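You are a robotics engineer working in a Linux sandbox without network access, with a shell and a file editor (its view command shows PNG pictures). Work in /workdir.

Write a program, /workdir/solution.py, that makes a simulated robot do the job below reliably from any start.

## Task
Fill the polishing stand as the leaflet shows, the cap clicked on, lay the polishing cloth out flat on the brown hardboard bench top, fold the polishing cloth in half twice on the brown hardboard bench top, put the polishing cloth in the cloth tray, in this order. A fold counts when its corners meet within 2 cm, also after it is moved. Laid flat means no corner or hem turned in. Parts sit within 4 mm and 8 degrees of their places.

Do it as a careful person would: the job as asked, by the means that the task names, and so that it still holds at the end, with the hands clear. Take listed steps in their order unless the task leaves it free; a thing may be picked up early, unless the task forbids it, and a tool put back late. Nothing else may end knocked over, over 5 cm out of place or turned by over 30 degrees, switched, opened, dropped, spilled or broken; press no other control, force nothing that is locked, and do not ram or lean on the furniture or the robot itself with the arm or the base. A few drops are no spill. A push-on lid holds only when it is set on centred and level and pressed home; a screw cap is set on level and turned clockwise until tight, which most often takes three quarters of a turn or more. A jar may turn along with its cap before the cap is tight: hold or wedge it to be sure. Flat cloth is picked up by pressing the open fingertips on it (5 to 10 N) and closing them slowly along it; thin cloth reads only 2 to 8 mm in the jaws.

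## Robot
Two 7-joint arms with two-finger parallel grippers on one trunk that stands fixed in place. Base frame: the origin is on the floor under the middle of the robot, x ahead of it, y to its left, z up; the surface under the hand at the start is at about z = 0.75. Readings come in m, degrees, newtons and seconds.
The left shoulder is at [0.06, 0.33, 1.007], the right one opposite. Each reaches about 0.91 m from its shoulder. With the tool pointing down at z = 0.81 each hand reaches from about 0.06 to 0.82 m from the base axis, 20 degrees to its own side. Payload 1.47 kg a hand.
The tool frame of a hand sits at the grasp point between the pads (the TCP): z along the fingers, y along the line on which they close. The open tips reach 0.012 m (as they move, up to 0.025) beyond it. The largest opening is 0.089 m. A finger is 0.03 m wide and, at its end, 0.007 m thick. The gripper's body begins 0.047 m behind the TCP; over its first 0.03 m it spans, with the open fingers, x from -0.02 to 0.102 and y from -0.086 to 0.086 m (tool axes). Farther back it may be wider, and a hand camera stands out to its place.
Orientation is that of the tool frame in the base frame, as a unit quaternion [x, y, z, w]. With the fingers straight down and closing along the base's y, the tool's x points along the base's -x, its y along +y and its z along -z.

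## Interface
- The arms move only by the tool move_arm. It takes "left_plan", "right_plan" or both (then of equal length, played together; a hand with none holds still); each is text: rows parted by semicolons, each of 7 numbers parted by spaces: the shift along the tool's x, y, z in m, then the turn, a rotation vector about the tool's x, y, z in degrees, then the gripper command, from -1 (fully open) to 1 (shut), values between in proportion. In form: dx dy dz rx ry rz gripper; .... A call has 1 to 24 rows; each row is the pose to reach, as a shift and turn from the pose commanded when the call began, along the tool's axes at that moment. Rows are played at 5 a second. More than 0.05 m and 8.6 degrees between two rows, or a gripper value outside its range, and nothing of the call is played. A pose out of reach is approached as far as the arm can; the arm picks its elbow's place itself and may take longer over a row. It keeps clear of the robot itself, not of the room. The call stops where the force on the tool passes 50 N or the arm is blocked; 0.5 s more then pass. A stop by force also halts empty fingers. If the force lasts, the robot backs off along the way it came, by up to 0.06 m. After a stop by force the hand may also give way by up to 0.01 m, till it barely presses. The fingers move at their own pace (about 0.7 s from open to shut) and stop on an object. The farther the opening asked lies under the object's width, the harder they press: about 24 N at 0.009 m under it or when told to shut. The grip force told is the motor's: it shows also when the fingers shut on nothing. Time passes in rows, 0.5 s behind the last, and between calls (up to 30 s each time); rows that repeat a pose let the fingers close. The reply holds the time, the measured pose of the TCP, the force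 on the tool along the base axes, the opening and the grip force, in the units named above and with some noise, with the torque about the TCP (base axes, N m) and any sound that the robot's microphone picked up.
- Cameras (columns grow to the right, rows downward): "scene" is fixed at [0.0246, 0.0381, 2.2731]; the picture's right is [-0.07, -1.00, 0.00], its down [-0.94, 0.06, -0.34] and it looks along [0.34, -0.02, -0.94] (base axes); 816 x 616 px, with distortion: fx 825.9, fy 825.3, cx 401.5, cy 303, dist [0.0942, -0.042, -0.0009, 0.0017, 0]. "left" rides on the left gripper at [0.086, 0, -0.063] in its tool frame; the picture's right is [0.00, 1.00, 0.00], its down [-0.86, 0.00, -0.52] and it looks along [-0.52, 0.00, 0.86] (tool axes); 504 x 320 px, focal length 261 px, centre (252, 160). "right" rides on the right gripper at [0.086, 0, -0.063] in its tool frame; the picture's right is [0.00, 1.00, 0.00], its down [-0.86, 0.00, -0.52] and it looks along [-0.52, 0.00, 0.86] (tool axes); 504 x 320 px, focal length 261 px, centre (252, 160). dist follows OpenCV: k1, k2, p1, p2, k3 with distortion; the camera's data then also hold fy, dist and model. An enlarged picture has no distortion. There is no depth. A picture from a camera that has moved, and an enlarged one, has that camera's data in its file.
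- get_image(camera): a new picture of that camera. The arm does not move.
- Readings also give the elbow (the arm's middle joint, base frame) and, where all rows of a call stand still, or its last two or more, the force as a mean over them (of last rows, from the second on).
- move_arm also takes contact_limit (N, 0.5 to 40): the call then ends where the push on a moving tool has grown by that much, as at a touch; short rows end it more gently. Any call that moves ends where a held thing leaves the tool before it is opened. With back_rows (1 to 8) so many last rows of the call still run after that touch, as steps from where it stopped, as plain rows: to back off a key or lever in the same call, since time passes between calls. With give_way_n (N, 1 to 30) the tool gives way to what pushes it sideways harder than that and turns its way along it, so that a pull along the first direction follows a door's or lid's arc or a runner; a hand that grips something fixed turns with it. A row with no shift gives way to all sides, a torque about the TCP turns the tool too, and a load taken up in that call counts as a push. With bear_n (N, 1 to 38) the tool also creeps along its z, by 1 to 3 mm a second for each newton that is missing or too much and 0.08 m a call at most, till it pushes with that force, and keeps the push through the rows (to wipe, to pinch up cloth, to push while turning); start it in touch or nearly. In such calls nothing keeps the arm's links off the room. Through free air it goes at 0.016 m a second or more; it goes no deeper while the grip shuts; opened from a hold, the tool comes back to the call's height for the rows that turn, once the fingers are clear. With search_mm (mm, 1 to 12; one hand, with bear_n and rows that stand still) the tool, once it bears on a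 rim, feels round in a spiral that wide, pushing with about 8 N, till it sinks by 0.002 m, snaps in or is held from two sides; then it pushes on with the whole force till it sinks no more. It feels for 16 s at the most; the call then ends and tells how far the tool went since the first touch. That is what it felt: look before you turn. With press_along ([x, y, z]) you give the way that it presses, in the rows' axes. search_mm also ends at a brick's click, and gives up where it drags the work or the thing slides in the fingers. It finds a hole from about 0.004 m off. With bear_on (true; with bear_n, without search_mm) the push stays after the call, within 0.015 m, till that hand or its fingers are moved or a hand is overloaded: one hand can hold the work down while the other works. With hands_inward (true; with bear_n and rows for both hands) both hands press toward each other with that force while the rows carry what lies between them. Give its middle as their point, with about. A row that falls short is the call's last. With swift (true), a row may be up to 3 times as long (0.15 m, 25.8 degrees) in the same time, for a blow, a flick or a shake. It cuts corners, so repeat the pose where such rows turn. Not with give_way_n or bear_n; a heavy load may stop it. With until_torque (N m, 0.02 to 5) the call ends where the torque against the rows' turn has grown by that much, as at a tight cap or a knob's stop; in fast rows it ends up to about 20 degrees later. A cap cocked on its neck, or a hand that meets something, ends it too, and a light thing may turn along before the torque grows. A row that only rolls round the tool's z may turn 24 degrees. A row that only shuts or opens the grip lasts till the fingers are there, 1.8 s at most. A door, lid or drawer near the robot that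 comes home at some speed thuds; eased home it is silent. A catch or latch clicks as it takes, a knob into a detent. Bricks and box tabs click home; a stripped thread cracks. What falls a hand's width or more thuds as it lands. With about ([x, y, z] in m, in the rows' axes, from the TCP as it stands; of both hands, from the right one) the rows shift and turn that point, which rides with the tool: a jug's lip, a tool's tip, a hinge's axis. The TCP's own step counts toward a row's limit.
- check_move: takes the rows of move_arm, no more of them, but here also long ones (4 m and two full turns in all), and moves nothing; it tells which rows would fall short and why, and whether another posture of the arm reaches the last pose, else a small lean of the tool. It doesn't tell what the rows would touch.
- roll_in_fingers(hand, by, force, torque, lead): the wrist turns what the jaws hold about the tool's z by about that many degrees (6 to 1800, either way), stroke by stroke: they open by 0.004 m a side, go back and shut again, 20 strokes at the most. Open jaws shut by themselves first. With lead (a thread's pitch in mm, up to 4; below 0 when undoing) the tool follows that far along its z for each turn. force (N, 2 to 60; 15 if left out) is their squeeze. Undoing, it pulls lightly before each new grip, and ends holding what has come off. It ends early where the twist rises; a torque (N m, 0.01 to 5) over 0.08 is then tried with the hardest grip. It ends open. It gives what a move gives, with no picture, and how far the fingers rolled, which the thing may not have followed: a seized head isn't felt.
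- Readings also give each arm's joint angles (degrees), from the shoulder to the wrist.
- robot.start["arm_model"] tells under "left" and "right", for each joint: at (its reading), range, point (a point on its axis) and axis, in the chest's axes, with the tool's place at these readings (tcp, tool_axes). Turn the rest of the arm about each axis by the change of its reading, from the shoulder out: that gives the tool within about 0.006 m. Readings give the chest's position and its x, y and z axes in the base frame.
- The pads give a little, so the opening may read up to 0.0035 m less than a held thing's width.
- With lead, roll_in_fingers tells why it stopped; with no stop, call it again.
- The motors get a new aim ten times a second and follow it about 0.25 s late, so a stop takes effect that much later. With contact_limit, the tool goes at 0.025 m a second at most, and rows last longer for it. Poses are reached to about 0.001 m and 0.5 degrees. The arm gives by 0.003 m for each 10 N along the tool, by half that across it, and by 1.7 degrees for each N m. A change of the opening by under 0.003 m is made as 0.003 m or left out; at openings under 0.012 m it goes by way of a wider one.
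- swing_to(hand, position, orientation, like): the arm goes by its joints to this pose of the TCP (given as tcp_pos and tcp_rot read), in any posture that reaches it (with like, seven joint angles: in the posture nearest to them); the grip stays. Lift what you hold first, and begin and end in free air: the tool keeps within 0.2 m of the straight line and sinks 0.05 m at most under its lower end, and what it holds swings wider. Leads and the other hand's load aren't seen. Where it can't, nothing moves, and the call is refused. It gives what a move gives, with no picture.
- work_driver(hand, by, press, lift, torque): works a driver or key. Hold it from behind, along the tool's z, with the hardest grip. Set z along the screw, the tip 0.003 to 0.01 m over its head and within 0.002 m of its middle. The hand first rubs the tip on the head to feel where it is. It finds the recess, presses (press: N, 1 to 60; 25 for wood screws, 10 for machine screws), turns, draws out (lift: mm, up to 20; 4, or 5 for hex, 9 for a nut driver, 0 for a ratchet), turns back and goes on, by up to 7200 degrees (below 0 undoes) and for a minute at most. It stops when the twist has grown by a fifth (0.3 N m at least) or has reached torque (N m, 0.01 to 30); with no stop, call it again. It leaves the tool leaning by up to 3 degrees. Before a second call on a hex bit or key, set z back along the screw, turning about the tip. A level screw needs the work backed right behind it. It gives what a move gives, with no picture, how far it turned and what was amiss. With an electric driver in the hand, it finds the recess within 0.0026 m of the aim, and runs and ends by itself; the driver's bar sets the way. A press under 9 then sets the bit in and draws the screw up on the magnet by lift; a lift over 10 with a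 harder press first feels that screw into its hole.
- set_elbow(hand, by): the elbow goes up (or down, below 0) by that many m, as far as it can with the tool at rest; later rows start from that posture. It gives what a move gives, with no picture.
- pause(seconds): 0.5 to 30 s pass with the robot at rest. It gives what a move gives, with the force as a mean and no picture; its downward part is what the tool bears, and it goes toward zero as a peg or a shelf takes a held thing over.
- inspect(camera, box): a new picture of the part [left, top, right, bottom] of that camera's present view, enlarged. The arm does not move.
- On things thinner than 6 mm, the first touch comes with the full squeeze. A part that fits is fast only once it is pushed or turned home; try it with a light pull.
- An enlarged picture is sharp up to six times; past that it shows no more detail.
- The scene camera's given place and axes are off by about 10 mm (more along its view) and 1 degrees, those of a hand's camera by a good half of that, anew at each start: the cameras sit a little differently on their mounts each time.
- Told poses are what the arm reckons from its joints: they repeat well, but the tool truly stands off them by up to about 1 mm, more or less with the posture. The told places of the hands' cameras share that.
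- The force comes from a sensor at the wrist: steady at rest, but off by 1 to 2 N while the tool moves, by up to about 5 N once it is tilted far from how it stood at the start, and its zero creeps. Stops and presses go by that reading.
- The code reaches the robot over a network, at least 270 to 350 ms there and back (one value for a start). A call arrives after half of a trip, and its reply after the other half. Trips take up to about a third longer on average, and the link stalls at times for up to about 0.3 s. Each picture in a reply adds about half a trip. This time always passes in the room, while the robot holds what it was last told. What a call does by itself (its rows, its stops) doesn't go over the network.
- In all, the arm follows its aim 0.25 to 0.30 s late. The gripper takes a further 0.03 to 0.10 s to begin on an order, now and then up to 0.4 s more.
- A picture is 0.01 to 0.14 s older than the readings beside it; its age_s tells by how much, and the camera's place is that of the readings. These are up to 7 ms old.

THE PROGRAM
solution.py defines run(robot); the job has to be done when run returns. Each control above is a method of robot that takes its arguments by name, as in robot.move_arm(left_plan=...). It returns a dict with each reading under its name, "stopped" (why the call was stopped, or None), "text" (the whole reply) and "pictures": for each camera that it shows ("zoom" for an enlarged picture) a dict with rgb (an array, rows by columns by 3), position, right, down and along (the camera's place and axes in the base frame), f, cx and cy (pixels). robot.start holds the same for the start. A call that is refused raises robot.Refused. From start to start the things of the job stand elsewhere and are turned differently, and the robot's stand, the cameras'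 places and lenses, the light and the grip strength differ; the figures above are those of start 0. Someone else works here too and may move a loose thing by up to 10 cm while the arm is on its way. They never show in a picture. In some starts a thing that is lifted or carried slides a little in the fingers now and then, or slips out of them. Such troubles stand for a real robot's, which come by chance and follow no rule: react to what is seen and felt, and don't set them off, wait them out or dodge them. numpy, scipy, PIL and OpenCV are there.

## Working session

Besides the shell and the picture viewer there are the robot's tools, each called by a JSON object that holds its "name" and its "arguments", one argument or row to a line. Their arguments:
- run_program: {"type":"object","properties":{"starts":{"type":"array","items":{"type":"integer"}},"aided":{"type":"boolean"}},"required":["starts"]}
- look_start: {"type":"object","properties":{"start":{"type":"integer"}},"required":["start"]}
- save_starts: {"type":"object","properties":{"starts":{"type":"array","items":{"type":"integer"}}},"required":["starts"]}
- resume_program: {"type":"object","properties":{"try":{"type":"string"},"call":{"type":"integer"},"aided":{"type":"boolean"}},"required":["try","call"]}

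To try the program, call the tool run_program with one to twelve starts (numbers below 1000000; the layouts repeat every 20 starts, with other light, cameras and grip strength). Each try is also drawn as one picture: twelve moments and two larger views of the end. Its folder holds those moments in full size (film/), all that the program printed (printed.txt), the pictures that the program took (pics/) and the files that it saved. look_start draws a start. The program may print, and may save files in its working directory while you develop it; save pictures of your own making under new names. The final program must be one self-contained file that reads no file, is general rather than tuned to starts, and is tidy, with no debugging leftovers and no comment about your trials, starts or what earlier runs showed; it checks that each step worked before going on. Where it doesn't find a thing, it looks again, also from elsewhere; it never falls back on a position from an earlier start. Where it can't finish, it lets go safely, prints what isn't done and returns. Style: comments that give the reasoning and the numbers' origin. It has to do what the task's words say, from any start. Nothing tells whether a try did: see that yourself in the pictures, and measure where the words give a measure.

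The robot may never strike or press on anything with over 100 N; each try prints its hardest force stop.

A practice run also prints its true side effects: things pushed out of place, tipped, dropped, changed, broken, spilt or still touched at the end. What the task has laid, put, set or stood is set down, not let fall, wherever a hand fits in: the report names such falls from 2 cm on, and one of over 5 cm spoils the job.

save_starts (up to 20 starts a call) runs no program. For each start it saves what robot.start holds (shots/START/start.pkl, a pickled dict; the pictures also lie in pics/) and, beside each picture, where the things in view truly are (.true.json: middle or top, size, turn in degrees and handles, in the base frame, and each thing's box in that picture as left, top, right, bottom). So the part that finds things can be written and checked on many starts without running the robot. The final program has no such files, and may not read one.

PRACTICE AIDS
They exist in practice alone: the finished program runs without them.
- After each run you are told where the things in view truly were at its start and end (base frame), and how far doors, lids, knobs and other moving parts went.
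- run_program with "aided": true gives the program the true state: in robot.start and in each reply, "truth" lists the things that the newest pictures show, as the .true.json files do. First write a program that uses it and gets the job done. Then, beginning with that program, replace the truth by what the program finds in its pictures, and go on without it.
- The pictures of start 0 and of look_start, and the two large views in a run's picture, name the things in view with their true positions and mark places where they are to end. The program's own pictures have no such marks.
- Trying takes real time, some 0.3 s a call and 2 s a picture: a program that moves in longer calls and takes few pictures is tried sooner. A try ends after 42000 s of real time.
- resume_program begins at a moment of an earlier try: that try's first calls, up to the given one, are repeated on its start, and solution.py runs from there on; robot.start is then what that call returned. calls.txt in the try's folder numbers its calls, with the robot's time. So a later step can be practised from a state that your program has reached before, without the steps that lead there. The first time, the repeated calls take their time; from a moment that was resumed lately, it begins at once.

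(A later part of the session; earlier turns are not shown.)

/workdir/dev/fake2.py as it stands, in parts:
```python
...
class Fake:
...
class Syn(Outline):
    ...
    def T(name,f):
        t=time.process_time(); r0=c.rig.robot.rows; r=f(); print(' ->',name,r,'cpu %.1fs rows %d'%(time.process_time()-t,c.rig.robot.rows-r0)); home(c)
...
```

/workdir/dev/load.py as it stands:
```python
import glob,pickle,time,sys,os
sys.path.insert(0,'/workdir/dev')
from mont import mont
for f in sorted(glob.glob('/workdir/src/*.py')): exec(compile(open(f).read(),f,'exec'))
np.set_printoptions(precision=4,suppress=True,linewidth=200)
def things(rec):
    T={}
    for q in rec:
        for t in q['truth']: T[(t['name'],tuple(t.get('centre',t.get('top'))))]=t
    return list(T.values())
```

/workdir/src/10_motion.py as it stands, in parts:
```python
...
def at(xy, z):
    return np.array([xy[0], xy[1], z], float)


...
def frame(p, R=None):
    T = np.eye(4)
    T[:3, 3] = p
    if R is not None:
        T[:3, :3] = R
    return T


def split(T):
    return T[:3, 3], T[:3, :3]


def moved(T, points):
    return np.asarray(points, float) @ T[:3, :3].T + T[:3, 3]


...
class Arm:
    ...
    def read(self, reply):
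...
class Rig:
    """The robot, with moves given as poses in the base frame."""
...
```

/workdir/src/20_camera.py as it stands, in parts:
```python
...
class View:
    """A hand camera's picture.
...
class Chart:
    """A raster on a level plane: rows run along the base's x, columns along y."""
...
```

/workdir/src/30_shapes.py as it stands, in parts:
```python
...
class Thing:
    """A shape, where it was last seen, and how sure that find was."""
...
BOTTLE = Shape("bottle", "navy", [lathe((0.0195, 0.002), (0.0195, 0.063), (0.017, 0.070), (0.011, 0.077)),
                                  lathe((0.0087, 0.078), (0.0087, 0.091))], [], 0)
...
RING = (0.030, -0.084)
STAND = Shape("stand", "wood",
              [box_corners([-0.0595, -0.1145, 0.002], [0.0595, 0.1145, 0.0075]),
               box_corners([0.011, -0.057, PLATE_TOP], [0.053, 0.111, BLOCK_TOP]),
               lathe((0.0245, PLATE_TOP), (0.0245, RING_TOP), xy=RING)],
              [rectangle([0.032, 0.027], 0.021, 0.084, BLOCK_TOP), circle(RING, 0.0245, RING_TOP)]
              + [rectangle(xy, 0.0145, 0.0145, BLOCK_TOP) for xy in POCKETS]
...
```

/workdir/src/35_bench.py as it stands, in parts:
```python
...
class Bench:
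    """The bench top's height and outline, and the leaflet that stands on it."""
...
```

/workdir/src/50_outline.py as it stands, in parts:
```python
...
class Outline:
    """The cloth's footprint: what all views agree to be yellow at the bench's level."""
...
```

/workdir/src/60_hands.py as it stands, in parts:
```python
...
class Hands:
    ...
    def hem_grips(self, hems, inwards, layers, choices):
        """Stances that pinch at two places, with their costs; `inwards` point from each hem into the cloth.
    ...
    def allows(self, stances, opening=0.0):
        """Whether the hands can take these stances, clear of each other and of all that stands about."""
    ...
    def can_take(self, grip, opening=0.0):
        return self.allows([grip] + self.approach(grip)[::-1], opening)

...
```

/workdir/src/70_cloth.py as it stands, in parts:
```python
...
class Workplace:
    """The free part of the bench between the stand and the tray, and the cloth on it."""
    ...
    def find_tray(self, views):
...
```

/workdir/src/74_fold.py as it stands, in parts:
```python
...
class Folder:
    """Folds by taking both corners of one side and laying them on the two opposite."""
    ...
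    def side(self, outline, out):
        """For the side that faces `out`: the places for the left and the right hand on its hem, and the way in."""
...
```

View /tmp/m.png

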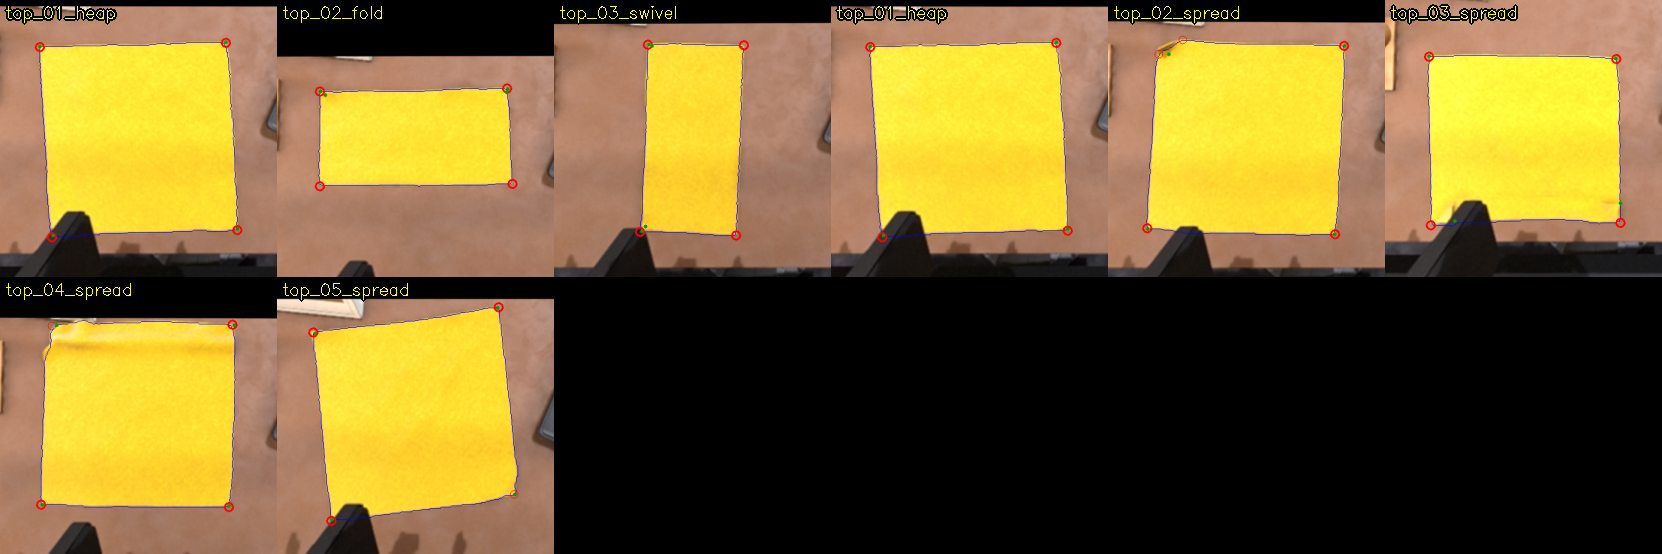

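```bash
cd /workdir; cat > dev/real.py <<'E'
"""planning offline on a recorded look"""
exec(open('/workdir/dev/fake2.py').read().split("if __name__")[0])
def real(key,n):
    s=pickle.load(open('/workdir/dev/state/%s.pkl'%key,'rb')); rig=Rig(Fake(n))
    for a in rig.arms: a.mount=s['mount'][a.name]; a.bench=s['col'][a.name]
    bench=Bench(); vars(bench).update(s['bench']); stand=Thing(STAND,s['stand'])
    c=Workplace(rig,bench,stand,np.concatenate([stand.cloud,moved(stand.T@frame(at(RING,0.02)),BOTTLE.cloud),bench.leaflet]))
    global find_fixture
    find_fixture=lambda *a:(s['tray'],1.0); c.find_tray([]); c.site=s['site']; c.in_place=lambda *a:True
    return c
def outlines(run):
    R=pickle.load(open(glob.glob('/workdir/runs/%s*/rec.pkl'%run)[0],'rb')); out=[]
    for a,b in zip(R,R[1:]):
        if 'tag' in b:
            V=[View(q['pic'],q['mount'],q['w'],q['bench']) for q in (a,b)]
            o=Outline(V,Chart(b['site']-0.42,b['site']+0.42,0.001),b['z']); o.tag=b['tag']
            t=[t for q in (a,b) for t in q['truth'] if t['name']=='polishing cloth']; o.truth=t[0] if t else None; out.append(o)
    return out
E
cat > /tmp/t.py <<'E'
exec(open('/workdir/dev/real.py').read())
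c=real('018_2',2); o=outlines('047')[2]; fo=Folder(c); h=c.hands
for sense in (1,-1):
    (hems,inward),(goals,back)=fo.side(o,-sense*X),fo.side(o,sense*X); print(hems,goals,inward,back)
    G=sorted(h.hem_grips(hems,[inward]*2,2,9),key=lambda e:e[0]); print(len(G))
    for cost,g in G[:60:3]:
        print('%.2f'%cost,g.yaws.round(),g.pitches,h.allows([g],0.05),h.can_take(g,0.05))
E
python3 /tmp/t.py
```

```text
tray [ 0.4982 -0.3073] 66.24060781284993 1.0
[array([0.2823, 0.1225]), array([0.2763, 0.0019])] [array([0.5947, 0.1091]), array([ 0.5937, -0.0102])] [ 0.9993 -0.0373] [-1.      0.0039]
324
0.28 [-92.  88.] [0. 0.] False False
0.48 [-92.  88.] [0. 3.] False False
0.66 [-92. -92.] [0. 0.] False False
0.68 [-92.  88.] [-3.  3.] False False
0.74 [88. 88.] [ 0. -3.] False False
0.75 [-92.  88.] [7. 0.] False False
0.75 [-92.  88.] [ 0. -7.] False False
0.86 [-92. -92.] [0. 3.] False False
0.94 [88. 88.] [3. 3.] False False
0.94 [88. 88.] [-3. -3.] False False
0.95 [-92.  88.] [-3.  7.] False False
0.95 [-92.  88.] [ 7. -3.] False False
1.01 [88. 88.] [7. 0.] False False
1.01 [88. 88.] [ 0. -7.] False False
1.06 [-92. -92.] [-3.  3.] False False
1.08 [-92.  88.] [  0. -12.] False False
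1.12 [ 88. -92.] [0. 3.] False False
1.12 [ 88. -92.] [-3.  0.] True True
1.13 [-92. -92.] [7. 0.] False False
1.21 [88. 88.] [ 7. -3.] False False
[array([0.5947, 0.1091]), array([ 0.5937, -0.0102])] [array([0.2823, 0.1225]), array([0.2763, 0.0019])] [-1.      0.0039] [ 0.9993 -0.0373]
324
0.42 [-90.  90.] [0. 0.] False False
0.62 [-90.  90.] [ 0. -3.] False False
0.63 [-90. -90.] [0. 0.] False False
0.77 [90. 90.] [3. 0.] False False
0.82 [-90.  90.] [3. 3.] False False
0.82 [-90.  90.] [-3. -3.] False False
0.83 [-90. -90.] [3. 0.] False False
0.88 [-90.  90.] [ 0. -7.] False False
0.97 [90. 90.] [3. 3.] False False
0.97 [90. 90.] [-3. -3.] False False
0.98 [ 90. -90.] [3. 0.] False False
1.03 [-90. -90.] [ 3. -3.] False False
1.04 [90. 90.] [0. 7.] False False
1.04 [90. 90.] [-7.  0.] False False
1.08 [-90.  90.] [-3.  7.] False False
1.08 [-90.  90.] [ 7. -3.] False False
1.10 [-90. -90.] [0. 7.] False False
1.10 [-90. -90.] [-7.  0.] False False
1.18 [ 90. -90.] [-3.  3.] False False
1.22 [-90.  90.] [-12.   0.] False False
```

```bash
cd /workdir; cat src/42_fill.py
```

```text
# ----------------------------------------------------------------------------
# Filling the stand
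# ----------------------------------------------------------------------------

# Height of the fingertips over a part's foot: low on the part, yet clear of the
# pocket's or the ring's rim when it is set down.
GRIP_HEIGHT = {**dict.fromkeys(BARS, 0.030), WHEEL: 0.004, BOTTLE: 0.033, CAP: 0.004}
# How far a part goes down from the first touch of its seat.
DEPTH = {**dict.fromkeys(BARS, BLOCK_TOP - PLATE_TOP), WHEEL: PEG_TOP - PLATE_TOP,
         BOTTLE: RING_TOP - PLATE_TOP, CAP: BOTTLE.height - CAP_SEAT}
BOTTLE_BODY = 0.063     # the height up to which the bottle has its full width
RELEASE = 0.009         # how much wider than a part the fingers open to let it go
PITCHES = (60, 45, 30, 15, 0, -15, -30, -45)     # beyond these the wrist or the camera comes too low
SLID = (0.0001, 0.0005, 0.003, 0, 0.01, 0)       # slack of a carried part in the tool's axes: it may slide down


class Grasp:
    """A way to grip a part: the tool's pose in the part's frame and the opening to come down with.

    cost: what it is worth, in m of room, to avoid it; rest: the part's axes after righting it.
    """

    def __init__(self, cost, pose, opening, rest=None):
        self.cost, self.pose, self.opening, self.rest = cost, pose, opening, rest
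        self.room = 0.0


class Filler:
    """The left hand's work on the parts. A part's `hold` is its pose in the tool frame."""

    def __init__(self, kit):
        self.kit, self.rig, self.arm, self.z = kit, kit.rig, kit.arm, kit.z
        self.missed = []                   # the tool's poses in grasps that have failed

    def fill(self):
        """Put all parts in their places; after any setback, everything is looked at anew."""
        kit, setbacks = self.kit, 0
        if self.draw_cloth_away(kit.loose):
            kit.survey(15)
        for _ in range(5 * len(LEAFLET)):
            if kit.wanted and self.step():
                continue
            if not kit.wanted:
                clicked = self.rig.snapped or self.press_cap()
                kit.check_stand()
                if clicked and not kit.wanted:
                    return
            setbacks += 1
            if setbacks > 14:
                break
            self.rise()
            kit.survey(15 * (setbacks % 3 - 1))
            # A part that is not to be seen may lie behind the cloth or against it.
            hidden = sum(thing.rating > SURE for thing in kit.loose) < len(kit.wanted) and setbacks % 3 == 0
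            if self.draw_cloth_away([kit.stand] if hidden else kit.loose, hidden):
                kit.survey(15 * (setbacks % 3 - 1))
        raise Trouble("the %s is not home" % LEAFLET[min(kit.wanted, default=CAP_SLOT)][0].name)

    def step(self):
        """Stand up a fallen part that can be got at, or else put one in its place; False if that fails."""
        kit = self.kit
        self.rig.unwind(self.arm)
        fallen = [thing for thing in kit.loose if not kit.stands(thing)]
        ready = sorted(((thing, slot) for slot in kit.wanted for thing in kit.loose
                        if thing.shape is LEAFLET[slot][0] and kit.stands(thing)
                        and (slot != CAP_SLOT or BOTTLE_SLOT in kit.placed)), key=lambda entry: entry[0].rating < SURE)
        # What is doubtful or hemmed in waits until the parts that are at hand have been cleared away.
        waits = any(thing.rating > SURE for thing, _ in ready)
        for thing in fallen:
            grasp = self.righting_grasp(thing)
            if grasp and (grasp.room > 0.001 and thing.rating > 0.35 or not waits):
                log("== right", thing.shape.name, self.rig.reply["clock"])  #D
                return self.stand_up(thing)
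        for thing, slot in ready:
            if self.plain_grasp(thing):
                log("==", thing.shape.name, slot, self.rig.reply["clock"])  #D
                return self.place(thing, slot)
        return False

    def draw_cloth_away(self, things, anyhow=False):
        """Lift the heap's near side and draw it to the right, if it crowds one of these things; False if not.

        Fingers that take a part within 0.02 m of the heap could catch a hem with it.
        """
        kit, rig, arm = self.kit, self.rig, self.arm
        foot = kit.cloth[kit.cloth[:, 2] < self.z + 0.008, :2]
        if not things or len(foot) < 300:
            return False
        gaps = spatial.cKDTree(np.concatenate([thing.cloud for thing in things])[:, :2]).query(foot)[0]
        log("  cloth gap %.0f" % (1000 * gaps.min()))  #D
        if gaps.min() > 0.02 and not anyhow or foot[gaps.argmin(), 1] < kit.stand.T[1, 3] - 0.36:
            return False
        hands = Hands(rig, kit.bench, kit.rigid())
        # The foot's points lie 4 mm apart, so a spot with cloth all round it has some 150 within 0.028 m.
        inner = spatial.cKDTree(foot).query_ball_point(foot, 0.028, return_length=True) > 130
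        spots = sorted(foot[inner], key=lambda xy: math.dist(xy, foot[gaps.argmin()]))[::3]
        for xy, yaw in itertools.product(spots, (-90, -45, 0)):
            R = tool(yaw)
            if hands.room(at(xy, self.z + tip_reach(0.05)), R, 0.05) > 0.02 and hands.pitch_for(arm, xy, yaw, 0.05, [0]) == 0:
                break
        else:
            return False
        log("== draw cloth", xy, yaw)  #D
        rig.travel({arm: (at(xy, self.z + HOVER), R, 0.05)}, self.z + HOVER)
        if hands.pinch({arm: xy}):
            hands.shift({arm: [(at(-right * Y, up), None) for right, up in ((0.02, 0.04), (0.07, 0.08), (0.12, 0.06), (0.13, 0.02))]})
        hands.withdraw([arm], 0.05)
        return True

    def rise(self):
        self.rig.go(self.arm, at(self.arm.p, max(self.z + HOVER, self.arm.p[2] + 0.02)), step=0.015)

    def holds(self, shape):
        return abs(self.arm.width + 0.0005 - shape.width) < 0.004

    # Choosing a grasp

    def roomiest(self, thing, grasps):
        """The grasp in reach that has the most room for its cost, or None; 12 mm are room enough."""
        points, best, chosen = self.kit.obstacles(thing.middle, thing), -1.0, None
        for grasp, failed in itertools.product(grasps, self.missed):
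            apart = np.linalg.inv(failed) @ thing.T @ grasp.pose
            if np.linalg.norm(apart[:3, 3]) < 0.012 and np.trace(apart[:3, :3]) > 2.85:       # turned by under 22 degrees
                grasp.cost += 0.01
        for grasp in sorted(grasps, key=lambda grasp: grasp.cost):
            if 0.012 - grasp.cost <= best:
                break
            p, R = split(thing.T @ grasp.pose)
            grasp.room = clearance(hand_boxes(grasp.opening) + finger_boxes(thing.shape.width)[:4], p, R, points)
            # Touching something at all is worse than any cost.
            merit = min(grasp.room, 0.012) - grasp.cost - 0.02 * (grasp.room < 0.001)
            if merit > best and self.arm.passes(p, R, points) and self.arm.reaches(at(p, self.z + HOVER), R):
                best, chosen = merit, grasp
        return chosen

    def plain_grasp(self, thing):
        """For a part that stands: square and central, unless reach or neighbours call for a lean, shift or rise."""
        shape, grasps = thing.shape, []
        for yaw, pitch in itertools.product(range(0, 360, shape.symmetry or 15), (0, 15, -15, 30)):
            R = tool(yaw, pitch)
            tip = UP * (GRIP_HEIGHT[shape] + 0.01 + 0.016 * abs(math.sin(math.radians(pitch)))) + 0.01 * R[:, 2]
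            for shift, rise, play in itertools.product((0, 0.007, -0.007), (0, 0.012, 0.019) if shape.height > 0.05 else (0,),
                                                       (0.020, 0.012, 0.008)):
                cost = 2e-4 * abs(pitch) + 0.4 * abs(shift) + 0.2 * rise - 0.15 * play
                pose = frame(tip - tip_reach(shape.width) * R[:, 2] + at(direction(yaw) * shift, rise), R)
                grasps.append(Grasp(cost + 2e-5 * abs(self.arm.twist(*split(thing.T @ pose))), pose, shape.width + play))
        return self.roomiest(thing, grasps)

    def righting_grasp(self, thing):
        """For a fallen part: across it, so that pitching the hand sets it upright.

        Where that cannot be done in one go, the part is first laid on its side in the open.
        """
        shape, grasps = thing.shape, []
        for T in [thing.T] if shape in (BOTTLE, CAP) else [thing.T, thing.upended]:
            axis = T[:3, 2]
            level = abs(axis[2]) > (0.9 if shape.symmetry else 0.98)
            yaws = heading(T[:, 0] if level else axis) + np.arange(0, 360, (shape.symmetry or 45) if level else 180)
            for yaw, pitch, goal in itertools.product(yaws, PITCHES, (0, 90, -90)):
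                tilt = heading([axis[2], axis[:2] @ direction(yaw)])
                swing = wrap(tilt - goal)
                if PITCHES[-1] - 5 <= pitch + swing <= PITCHES[0] + 5 and (goal == 0 or abs(tilt) > 45):
                    grasps += self.swinging_grasps(thing, tool(yaw, pitch), swing,
                                                   5e-5 * abs(pitch + swing / 2 - 10) + 0.012 * abs(goal / 90))
        return self.roomiest(thing, grasps)

    def swinging_grasps(self, thing, R, swing, cost):
        """The grasps with the tool's axes R that keep the hand off the bench both before and after a swing."""
        shape, grasps, swung = thing.shape, [], turn(R[:, 1], swing)
        boxes, tip, length = hand_boxes(shape.width), tip_reach(shape.width), min(shape.height, BOTTLE_BODY)
        spine = moved(thing.T, np.linspace([0, 0, 0], [0, 0, length], 20)) - thing.middle
        cloud = thing.cloud[::3] - thing.middle
        for ahead, rise in itertools.product(np.arange(-0.044, 0.045, 0.002), np.arange(-0.004, 0.022, 0.002)):
            p = at(ahead * unit(R[:2, 0]), rise) - (tip - 0.012) * R[:, 2]
            local = (spine - p) @ R
            covered = length * np.mean((np.abs(local[:, 0]) < 0.014) & (np.abs(local[:, 2] - tip + 0.018) < 0.017))
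            # The pads must cover 5 mm of the part's axis; it may be let go 3 mm over the bench.
            if (covered > 0.005 and lowest(boxes, thing.middle + p, R) > self.z + 0.0015
                    and lowest(boxes, swung @ p, swung @ R) > (cloud @ swung[2]).min() - 0.002
                    and clearance(boxes[6:], p, R, cloud) > 0.002):
                grasps += [Grasp(cost - 0.4 * min(covered, 0.02) + 0.1 * abs(local[:, 0].mean()) - 0.15 * play,
                                 np.linalg.inv(thing.T) @ frame(thing.middle + p, R), shape.width + play,
                                 swung @ thing.T[:3, :3]) for play in (0.020, 0.012)]
        grasps.sort(key=lambda grasp: grasp.cost)
        return grasps[:120:3] + grasps[120::7]

    # Picking up

    def hover(self, thing):
        """Look at a part from above its grasp, and from the sides if in doubt; False if it is not there."""
        views, grasp = [], self.plain_grasp(thing)
        p, axes = split(thing.T @ grasp.pose)
        p = at(p, self.z + HOVER)
        for aside in (0, 70, -70):
            R = turn(UP, aside) @ axes
            if self.arm.reaches(p, R):
                self.rig.travel({self.arm: (p, R, max(grasp.opening, 0.055))}, p[2])
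                views.append(self.rig.look(self.arm))
                rating = self.kit.refit(thing, views)
                if rating > 0.65 or rating < 0.1:
                    break
        if rating <= 0.4:
            self.kit.phantoms.append(thing)
        elif thing.shape is CAP and self.kit.gapes(thing, views[-1]):
            thing.T = thing.upended
        return rating > 0.4

    def take(self, thing, grasp):
        """Go down over a part and grip it; returns its hold, or None."""
        rig, arm, shape = self.rig, self.arm, thing.shape
        p, R = split(thing.T @ grasp.pose)
        above = max(self.z + HOVER, self.z + 0.12 - lowest(hand_boxes(grasp.opening), at(p, 0), R))
        rig.travel({arm: (at(p, above), R, grasp.opening)}, above)
        # With the fingertips 12 mm over it, a last look: it may have been moved meanwhile.
        over = thing.cloud[:, 2].max() + 0.012 - lowest(finger_boxes(grasp.opening), p, R)
        stop = rig.go(arm, p + UP * over, R, step=0.01)
        slack = ON_BENCH if self.kit.stands(thing) else (0.002, 0.002, 0, 0, 0, 0.02)
        if not stop and self.kit.refit(thing, [rig.look(arm)], slack) > 0.3:
            p, R = split(thing.T @ grasp.pose)
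            rig.follow({arm: [(at(p, arm.p[2]), R, None), (p, R, None)]}, 0.005, contact_limit=4)
            log("  down", (arm.p - p) * 1000)  #D
            if arm.p[2] < p[2] + 0.003:
                rig.set_grip(arm, 0.0, 2)
                log("  held %.4f" % arm.width, arm.force)  #D
                if self.holds(shape):
                    # The pads centre the part between them and turn a bar square to themselves.
                    hold = np.linalg.inv(arm.pose) @ thing.T
                    hold = frame([0, -moved(hold, shape.waist)[1], 0]) @ hold
                    hold[:3, :3] = grasp.pose[:3, :3].T
                    return hold
                rig.set_grip(arm, grasp.opening)
        self.missed.append(frame(p, R))
        self.rise()
        return None

    def measure_hold(self, shape, hold, view, slack):
        """Where a picture shows the part in the fingers; `slack` is in the tool's axes."""
        guesses = [view.tool @ frame([0, 0, slid]) @ hold for slid in ((0, 0.004, 0.008, 0.013) if slack[2] else (0,))]
        T, rating = best_pose(shape, guesses, [view], slack, axes=view.tool[:3, :3])
        seen = np.linalg.inv(view.tool) @ T
        log("  hold %.2f" % rating, (moved(seen, [0, 0, 0]) - hold[:3, 3]) * 1000, rotvec(seen[:3, :3] @ hold[:3, :3].T)[1])  #D
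        return seen if rating > 0.4 else hold

    # Carrying and setting down

    def carry(self, thing, hold, goal):
        """Bring the held part to a pose; returns its hold there, or None if it is lost or does not get there."""
        for _ in range(3):
            stop = self.rig.follow({self.arm: self.low_way(thing, hold, *split(goal @ np.linalg.inv(hold)))}, 0.02)
            log("  carried", stop, self.arm.width, self.arm.p)  #D
            if not self.holds(thing.shape):
                break
            if not stop:
                return hold
            hold = self.measure_hold(thing.shape, hold, self.rig.look(self.arm), SLID)
        return None

    def low_way(self, thing, hold, p, R):
        """The way for a held part, no higher over things than need be: should it slip, it falls little."""
        arm, points = self.arm, self.kit.obstacles(None, thing)
        held = moved(hold, thing.shape.points)
        boxes = hand_boxes(thing.shape.width) + [(held.min(axis=0), held.max(axis=0))]
        way, heights = self.skirting([(arm.p, arm.R)] + arm.route(p, R, 0.015), points), []
        for place, axes in way:
            z = self.z + 0.014 - lowest(boxes, at(place, 0.0), axes)
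            while z < self.z + 0.2 and clearance(boxes, at(place, z), axes, points) < 0.011:
                z += 0.004
            heights.append(z)
        heights[0], heights[-1] = max(heights[0], arm.p[2] + 0.012), max(heights[-1], p[2])
        # The arm follows late and cuts corners, so it rises two rows early, and by ramps.
        heights = ndimage.maximum_filter1d(heights, 5)
        steps = np.arange(len(way))
        heights = (heights - 0.012 * np.abs(steps - steps[:, None])).max(axis=1)
        rows = [(at(place, z), axes, None) for (place, axes), z in zip(way, heights)]
        return rows[:1] + rows + [(p, R, None)]

    def skirting(self, way, points):
        """The way, bowed to one side if that keeps it over bare bench, where a part that slips is easily taken again."""
        arm, ground = self.arm, spatial.cKDTree(points[:, :2])
        places, ways = np.array([place for place, _ in way]), []
        bow = np.outer(np.sin(np.linspace(0, math.pi, len(way))) ** 0.7, at(left_of(unit(places[-1] - places[0])), 0))
        for aside in (0, 0.03, -0.03, 0.06, -0.06, 0.09, -0.09, 0.12, -0.12):
            xy = (places + aside * bow)[:, :2]
            steps, reach = np.linalg.norm(np.diff(xy, axis=0), axis=1), np.linalg.norm(xy - arm.shoulder, axis=1)
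            over = np.clip(1.5 - ground.query(xy[1:])[0] / 0.04, 0, 1)
            if not aside or (self.kit.bench.margin(xy[1:-1] if len(xy) > 2 else xy) > 0.05 and steps.max() < 0.03
                             and min(0.24, *reach[[0, -1]]) <= reach.min() and reach.max() <= max(0.65, *reach[[0, -1]])):
                ways.append((steps @ (1 + 3 * over), aside))
        log("  bow", min(ways))  #D
        return [(place + min(ways)[1] * shift, axes) for (place, axes), shift in zip(way, bow)]

    def free_pose(self, thing, hold, rest):
        """A pose for the held part on the open bench near the hand, with its axes `rest` turned as need be."""
        kit, arm, shape = self.kit, self.arm, thing.shape
        points = kit.obstacles(None, thing)
        spots = kit.bench.chart.points(0)[::10, ::10, :2][kit.bench.clear[::10, ::10] > 0]
        spots = spots[kit.bench.chart.lookup(kit.bench.inland, spots) > 0.05]
        # A part that is laid on its side needs room for the pitched hand, and is best righted from across the arm.
        upright = rest[2, 2] > 0.7
        aim = 0 if upright else wrap(arm.azimuth(arm.p) + 90 - heading(rest[:, 2]), 180)
        crowding = np.maximum(0, (0.06 if upright else 0.1) - spatial.cKDTree(points[:, :2]).query(spots)[0])
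        cost = (np.linalg.norm(spots - arm.p[:2], axis=1) + 10 * crowding
                + 3 * np.maximum(0, np.abs(np.linalg.norm(spots - arm.shoulder, axis=1) - 0.45) - 0.12))
        for xy, yaw in itertools.product(spots[np.argsort(cost)[:40]], sorted(range(-150, 181, 30), key=abs)):
            axes = turn(UP, aim + yaw) @ rest
            pose = frame(at(xy - axes[:2] @ shape.waist, self.z - (shape.points @ axes[2]).min(initial=0)), axes)
            p, R = split(pose @ np.linalg.inv(hold))
            if (clearance(hand_boxes(shape.width + 0.02), p, R, points) > 0.012
                    and arm.passes(p, R, points) and arm.reaches(at(p, self.z + HOVER), R)):
                thing.T = pose
                grasp = None if upright else self.righting_grasp(thing)
                if upright or grasp and abs(grasp.rest[2, 2]) > 0.7:
                    return pose
        raise Trouble("there is no room to set the %s down" % shape.name)

    def set_aside(self, thing, hold, rest):
        """Set the held part down on the open bench; False if it is lost on the way."""
        rig, arm = self.rig, self.arm
        pose = self.free_pose(thing, hold, rest)
        arrived = self.carry(thing, hold, frame(0.016 * UP) @ pose) is not None
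        if self.holds(thing.shape):
            self.let_go(arm.p[2] - self.z if not arrived else 0.022, thing.shape.width + 2 * RELEASE)
        return arrived

    def let_go(self, drop, opening):
        """Go down until the hand or its load touches, then open and rise."""
        self.rig.go(self.arm, self.arm.p - drop * UP, step=0.003, contact_limit=3)
        self.rig.set_grip(self.arm, opening, 2)
        self.rise()

    def stand_up(self, thing):
        """Grip a fallen part and set it down upright on the open bench."""
        if not self.kit.examine(thing):
            return False
        if self.kit.stands(thing):
            return True
        grasp = self.righting_grasp(thing)
        for _ in range(2):
            if grasp and grasp.room < 0.001 and self.make_room(thing, grasp):
                grasp = self.righting_grasp(thing) if self.kit.examine(thing) else None
        hold = self.take(thing, grasp) if grasp else None
        if hold is None:
            return False
        log("  righting room %.4f pitch %.0f" % (grasp.room, math.degrees(math.asin(-self.arm.R[2, 0]))))  #D
        if grasp.rest[2, 2] < -0.7:
            hold = Thing(thing.shape, hold).upended
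        return self.set_aside(thing, hold, turn(UP, heading(grasp.rest[:, 0])) if abs(grasp.rest[2, 2]) > 0.7 else grasp.rest)

    def make_room(self, thing, grasp):
        """Set aside an upright part that is in the way of a grasp, be it home already; False if none can be taken."""
        kit, (p, R) = self.kit, split(thing.T @ grasp.pose)
        for other in kit.parts:
            if other is thing or other.tilt > 5 or clearance(hand_boxes(grasp.opening), p, R, other.cloud) > 0.002:
                continue
            grip = self.plain_grasp(other)
            log("  make room", other.shape.name, grip and grip.room)  #D
            hold = self.take(other, grip) if grip and grip.room > 0.0005 else None
            if hold is not None:
                kit.loose += [kit.placed.pop(slot) for slot in list(kit.placed) if kit.placed[slot] is other]
                self.rig.go(self.arm, self.arm.p + UP * (DEPTH[other.shape] + 0.005), step=0.008)
                return self.set_aside(other, hold, turn(UP, heading(other.T[:, 0])))
        return False

    # Putting in

    def place(self, thing, slot):
        """Pick up a part that stands on the bench and put it in its slot."""
        if not self.hover(thing):
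            return False
        if not self.kit.stands(thing):
            return True
        grasp = self.plain_grasp(thing)
        hold = self.take(thing, grasp) if grasp else None
        if hold is None:
            return False
        # One picture cannot tell a shift across the pads from one along them. While the
        # part stands on the bench only the first is open; later only sliding down is.
        hold = self.measure_hold(thing.shape, hold, self.rig.look(self.arm), (0.002, 0.0005, 0, 0, 0, 0))
        axes, spin = thing.T[:3, :3], self.best_release(thing, slot, hold)
        if spin is None or not self.insert(thing, slot, hold, spin):
            if self.holds(thing.shape):
                self.set_aside(thing, hold, axes)
            return False
        self.rig.set_grip(self.arm, thing.shape.width + RELEASE)
        self.rig.go(self.arm, at(self.arm.p, max(self.z + HOVER, self.arm.p[2] + 0.04)), step=0.015)
        thing.T = self.kit.seat(slot) @ spin
        if self.kit.refit(thing, [self.rig.look(self.arm)], (0.002, 0.002, 0.001, 0, 0, 0.1)) < 0.3:
            return False
        self.kit.loose.remove(thing)
        self.kit.placed[slot] = thing
        return True

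    def best_release(self, thing, slot, hold):
        """The turn of the part in its seat that leaves the opened hand the most room; None if out of reach."""
        shape, seat = thing.shape, self.kit.seat(slot)
        points = self.kit.obstacles(seat[:3, 3], thing, self.kit.placed.get(BOTTLE_SLOT) if shape is CAP else None)
        points = points[points[:, 2] > seat[2, 3] + 0.001]
        options = []
        for yaw in range(0, 360, shape.symmetry or 15):
            spin = frame([0, 0, 0], turn(UP, yaw))
            p, R = split(seat @ spin @ np.linalg.inv(hold))
            if self.arm.reaches(p, R) and self.arm.reaches(p + 0.05 * UP, R):
                room = clearance(hand_boxes(shape.width + RELEASE), p, R, points)
                options.append((min(room, 0.006) - 1e-5 * abs(self.arm.twist(p, R)), spin))
        return max(options, key=lambda option: option[0], default=(0, None))[1]

    def insert(self, thing, slot, hold, spin):
        """Carry the held part over its seat and lower it in; True once it bears at the seat's depth."""
        rig, arm, kit, shape = self.rig, self.arm, self.kit, thing.shape

        def pose(over):
            return split(frame(UP * over) @ kit.seat(slot) @ spin @ np.linalg.inv(hold))

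        hold = self.carry(thing, hold, frame(UP * (DEPTH[shape] + 0.014)) @ kit.seat(slot) @ spin)
        for search in (4, 7, 10) if hold is not None else ():
            view = rig.look(arm)
            hold = self.measure_hold(shape, hold, view, SLID)
            thing.T = view.tool @ hold
            kit.sight_seat(view.without([thing]), slot)
            rig.go(arm, *pose(DEPTH[shape] + 0.005), step=0.01)
            touched = rig.go(arm, *pose(-0.007), step=0.003, contact_limit=4)
            log("  inserted over %.4f" % (arm.p[2] - pose(0)[0][2]), arm.force, bool(touched))  #D
            if not touched and arm.force[2] < 1:
                # Nothing is there: the stand has been moved.
                return False
            if arm.p[2] - pose(0)[0][2] > 0.005 and self.holds(shape):
                # It stands on the rim: feel round for the way in. The cap needs up to 35 N.
                rig.stay([arm], 3, bear_n=36 if shape is CAP else 8, search_mm=search,
                         press_along=[float(x) for x in -arm.R[2]])
                log("  searched", rig.reply["stopped"], rig.reply.get("heard"), (arm.p - pose(0)[0]) * 1000, arm.force)  #D
            if not self.holds(shape) or arm.p[2] - pose(0)[0][2] < 0.005:
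                return True
            rig.go(arm, *pose(DEPTH[shape] + 0.014), step=0.01)
        return False

    def press_cap(self):
        """Press on the cap with the shut fingertips, harder and harder; True if it is home."""
        rig, arm, seat = self.rig, self.arm, self.kit.seat(CAP_SLOT)
        top = moved(self.kit.placed[CAP_SLOT].T, [0, 0, CAP.height]) + UP * tip_reach(0)
        rig.travel({arm: (top + UP * 0.03, tool(heading(arm.R[:, 0])), 0.0)}, top[2] + 0.03)
        rig.go(arm, top + UP * 0.012, step=0.008)
        rig.go(arm, top - UP * 0.006, step=0.002, contact_limit=3)
        log("  cap touch", arm.tip[2] - self.z, arm.force)  #D
        for force, rows in ((15, 6), (36, 6), (38, 15)):
            if not rig.snapped:
                rig.stay([arm], rows, bear_n=force)
        rig.stay([arm], 6, bear_n=5)
        proud = arm.tip[2] - seat[2, 3] - CAP.height
        log("  cap snapped", rig.snapped, "proud %.1f" % (1000 * proud))  #D
        rig.go(arm, arm.p + UP * 0.04, step=0.015)
        # Should the click have gone unheard, the height still tells a cap that is home from a cocked one.
        return rig.snapped or proud < 0.002
```

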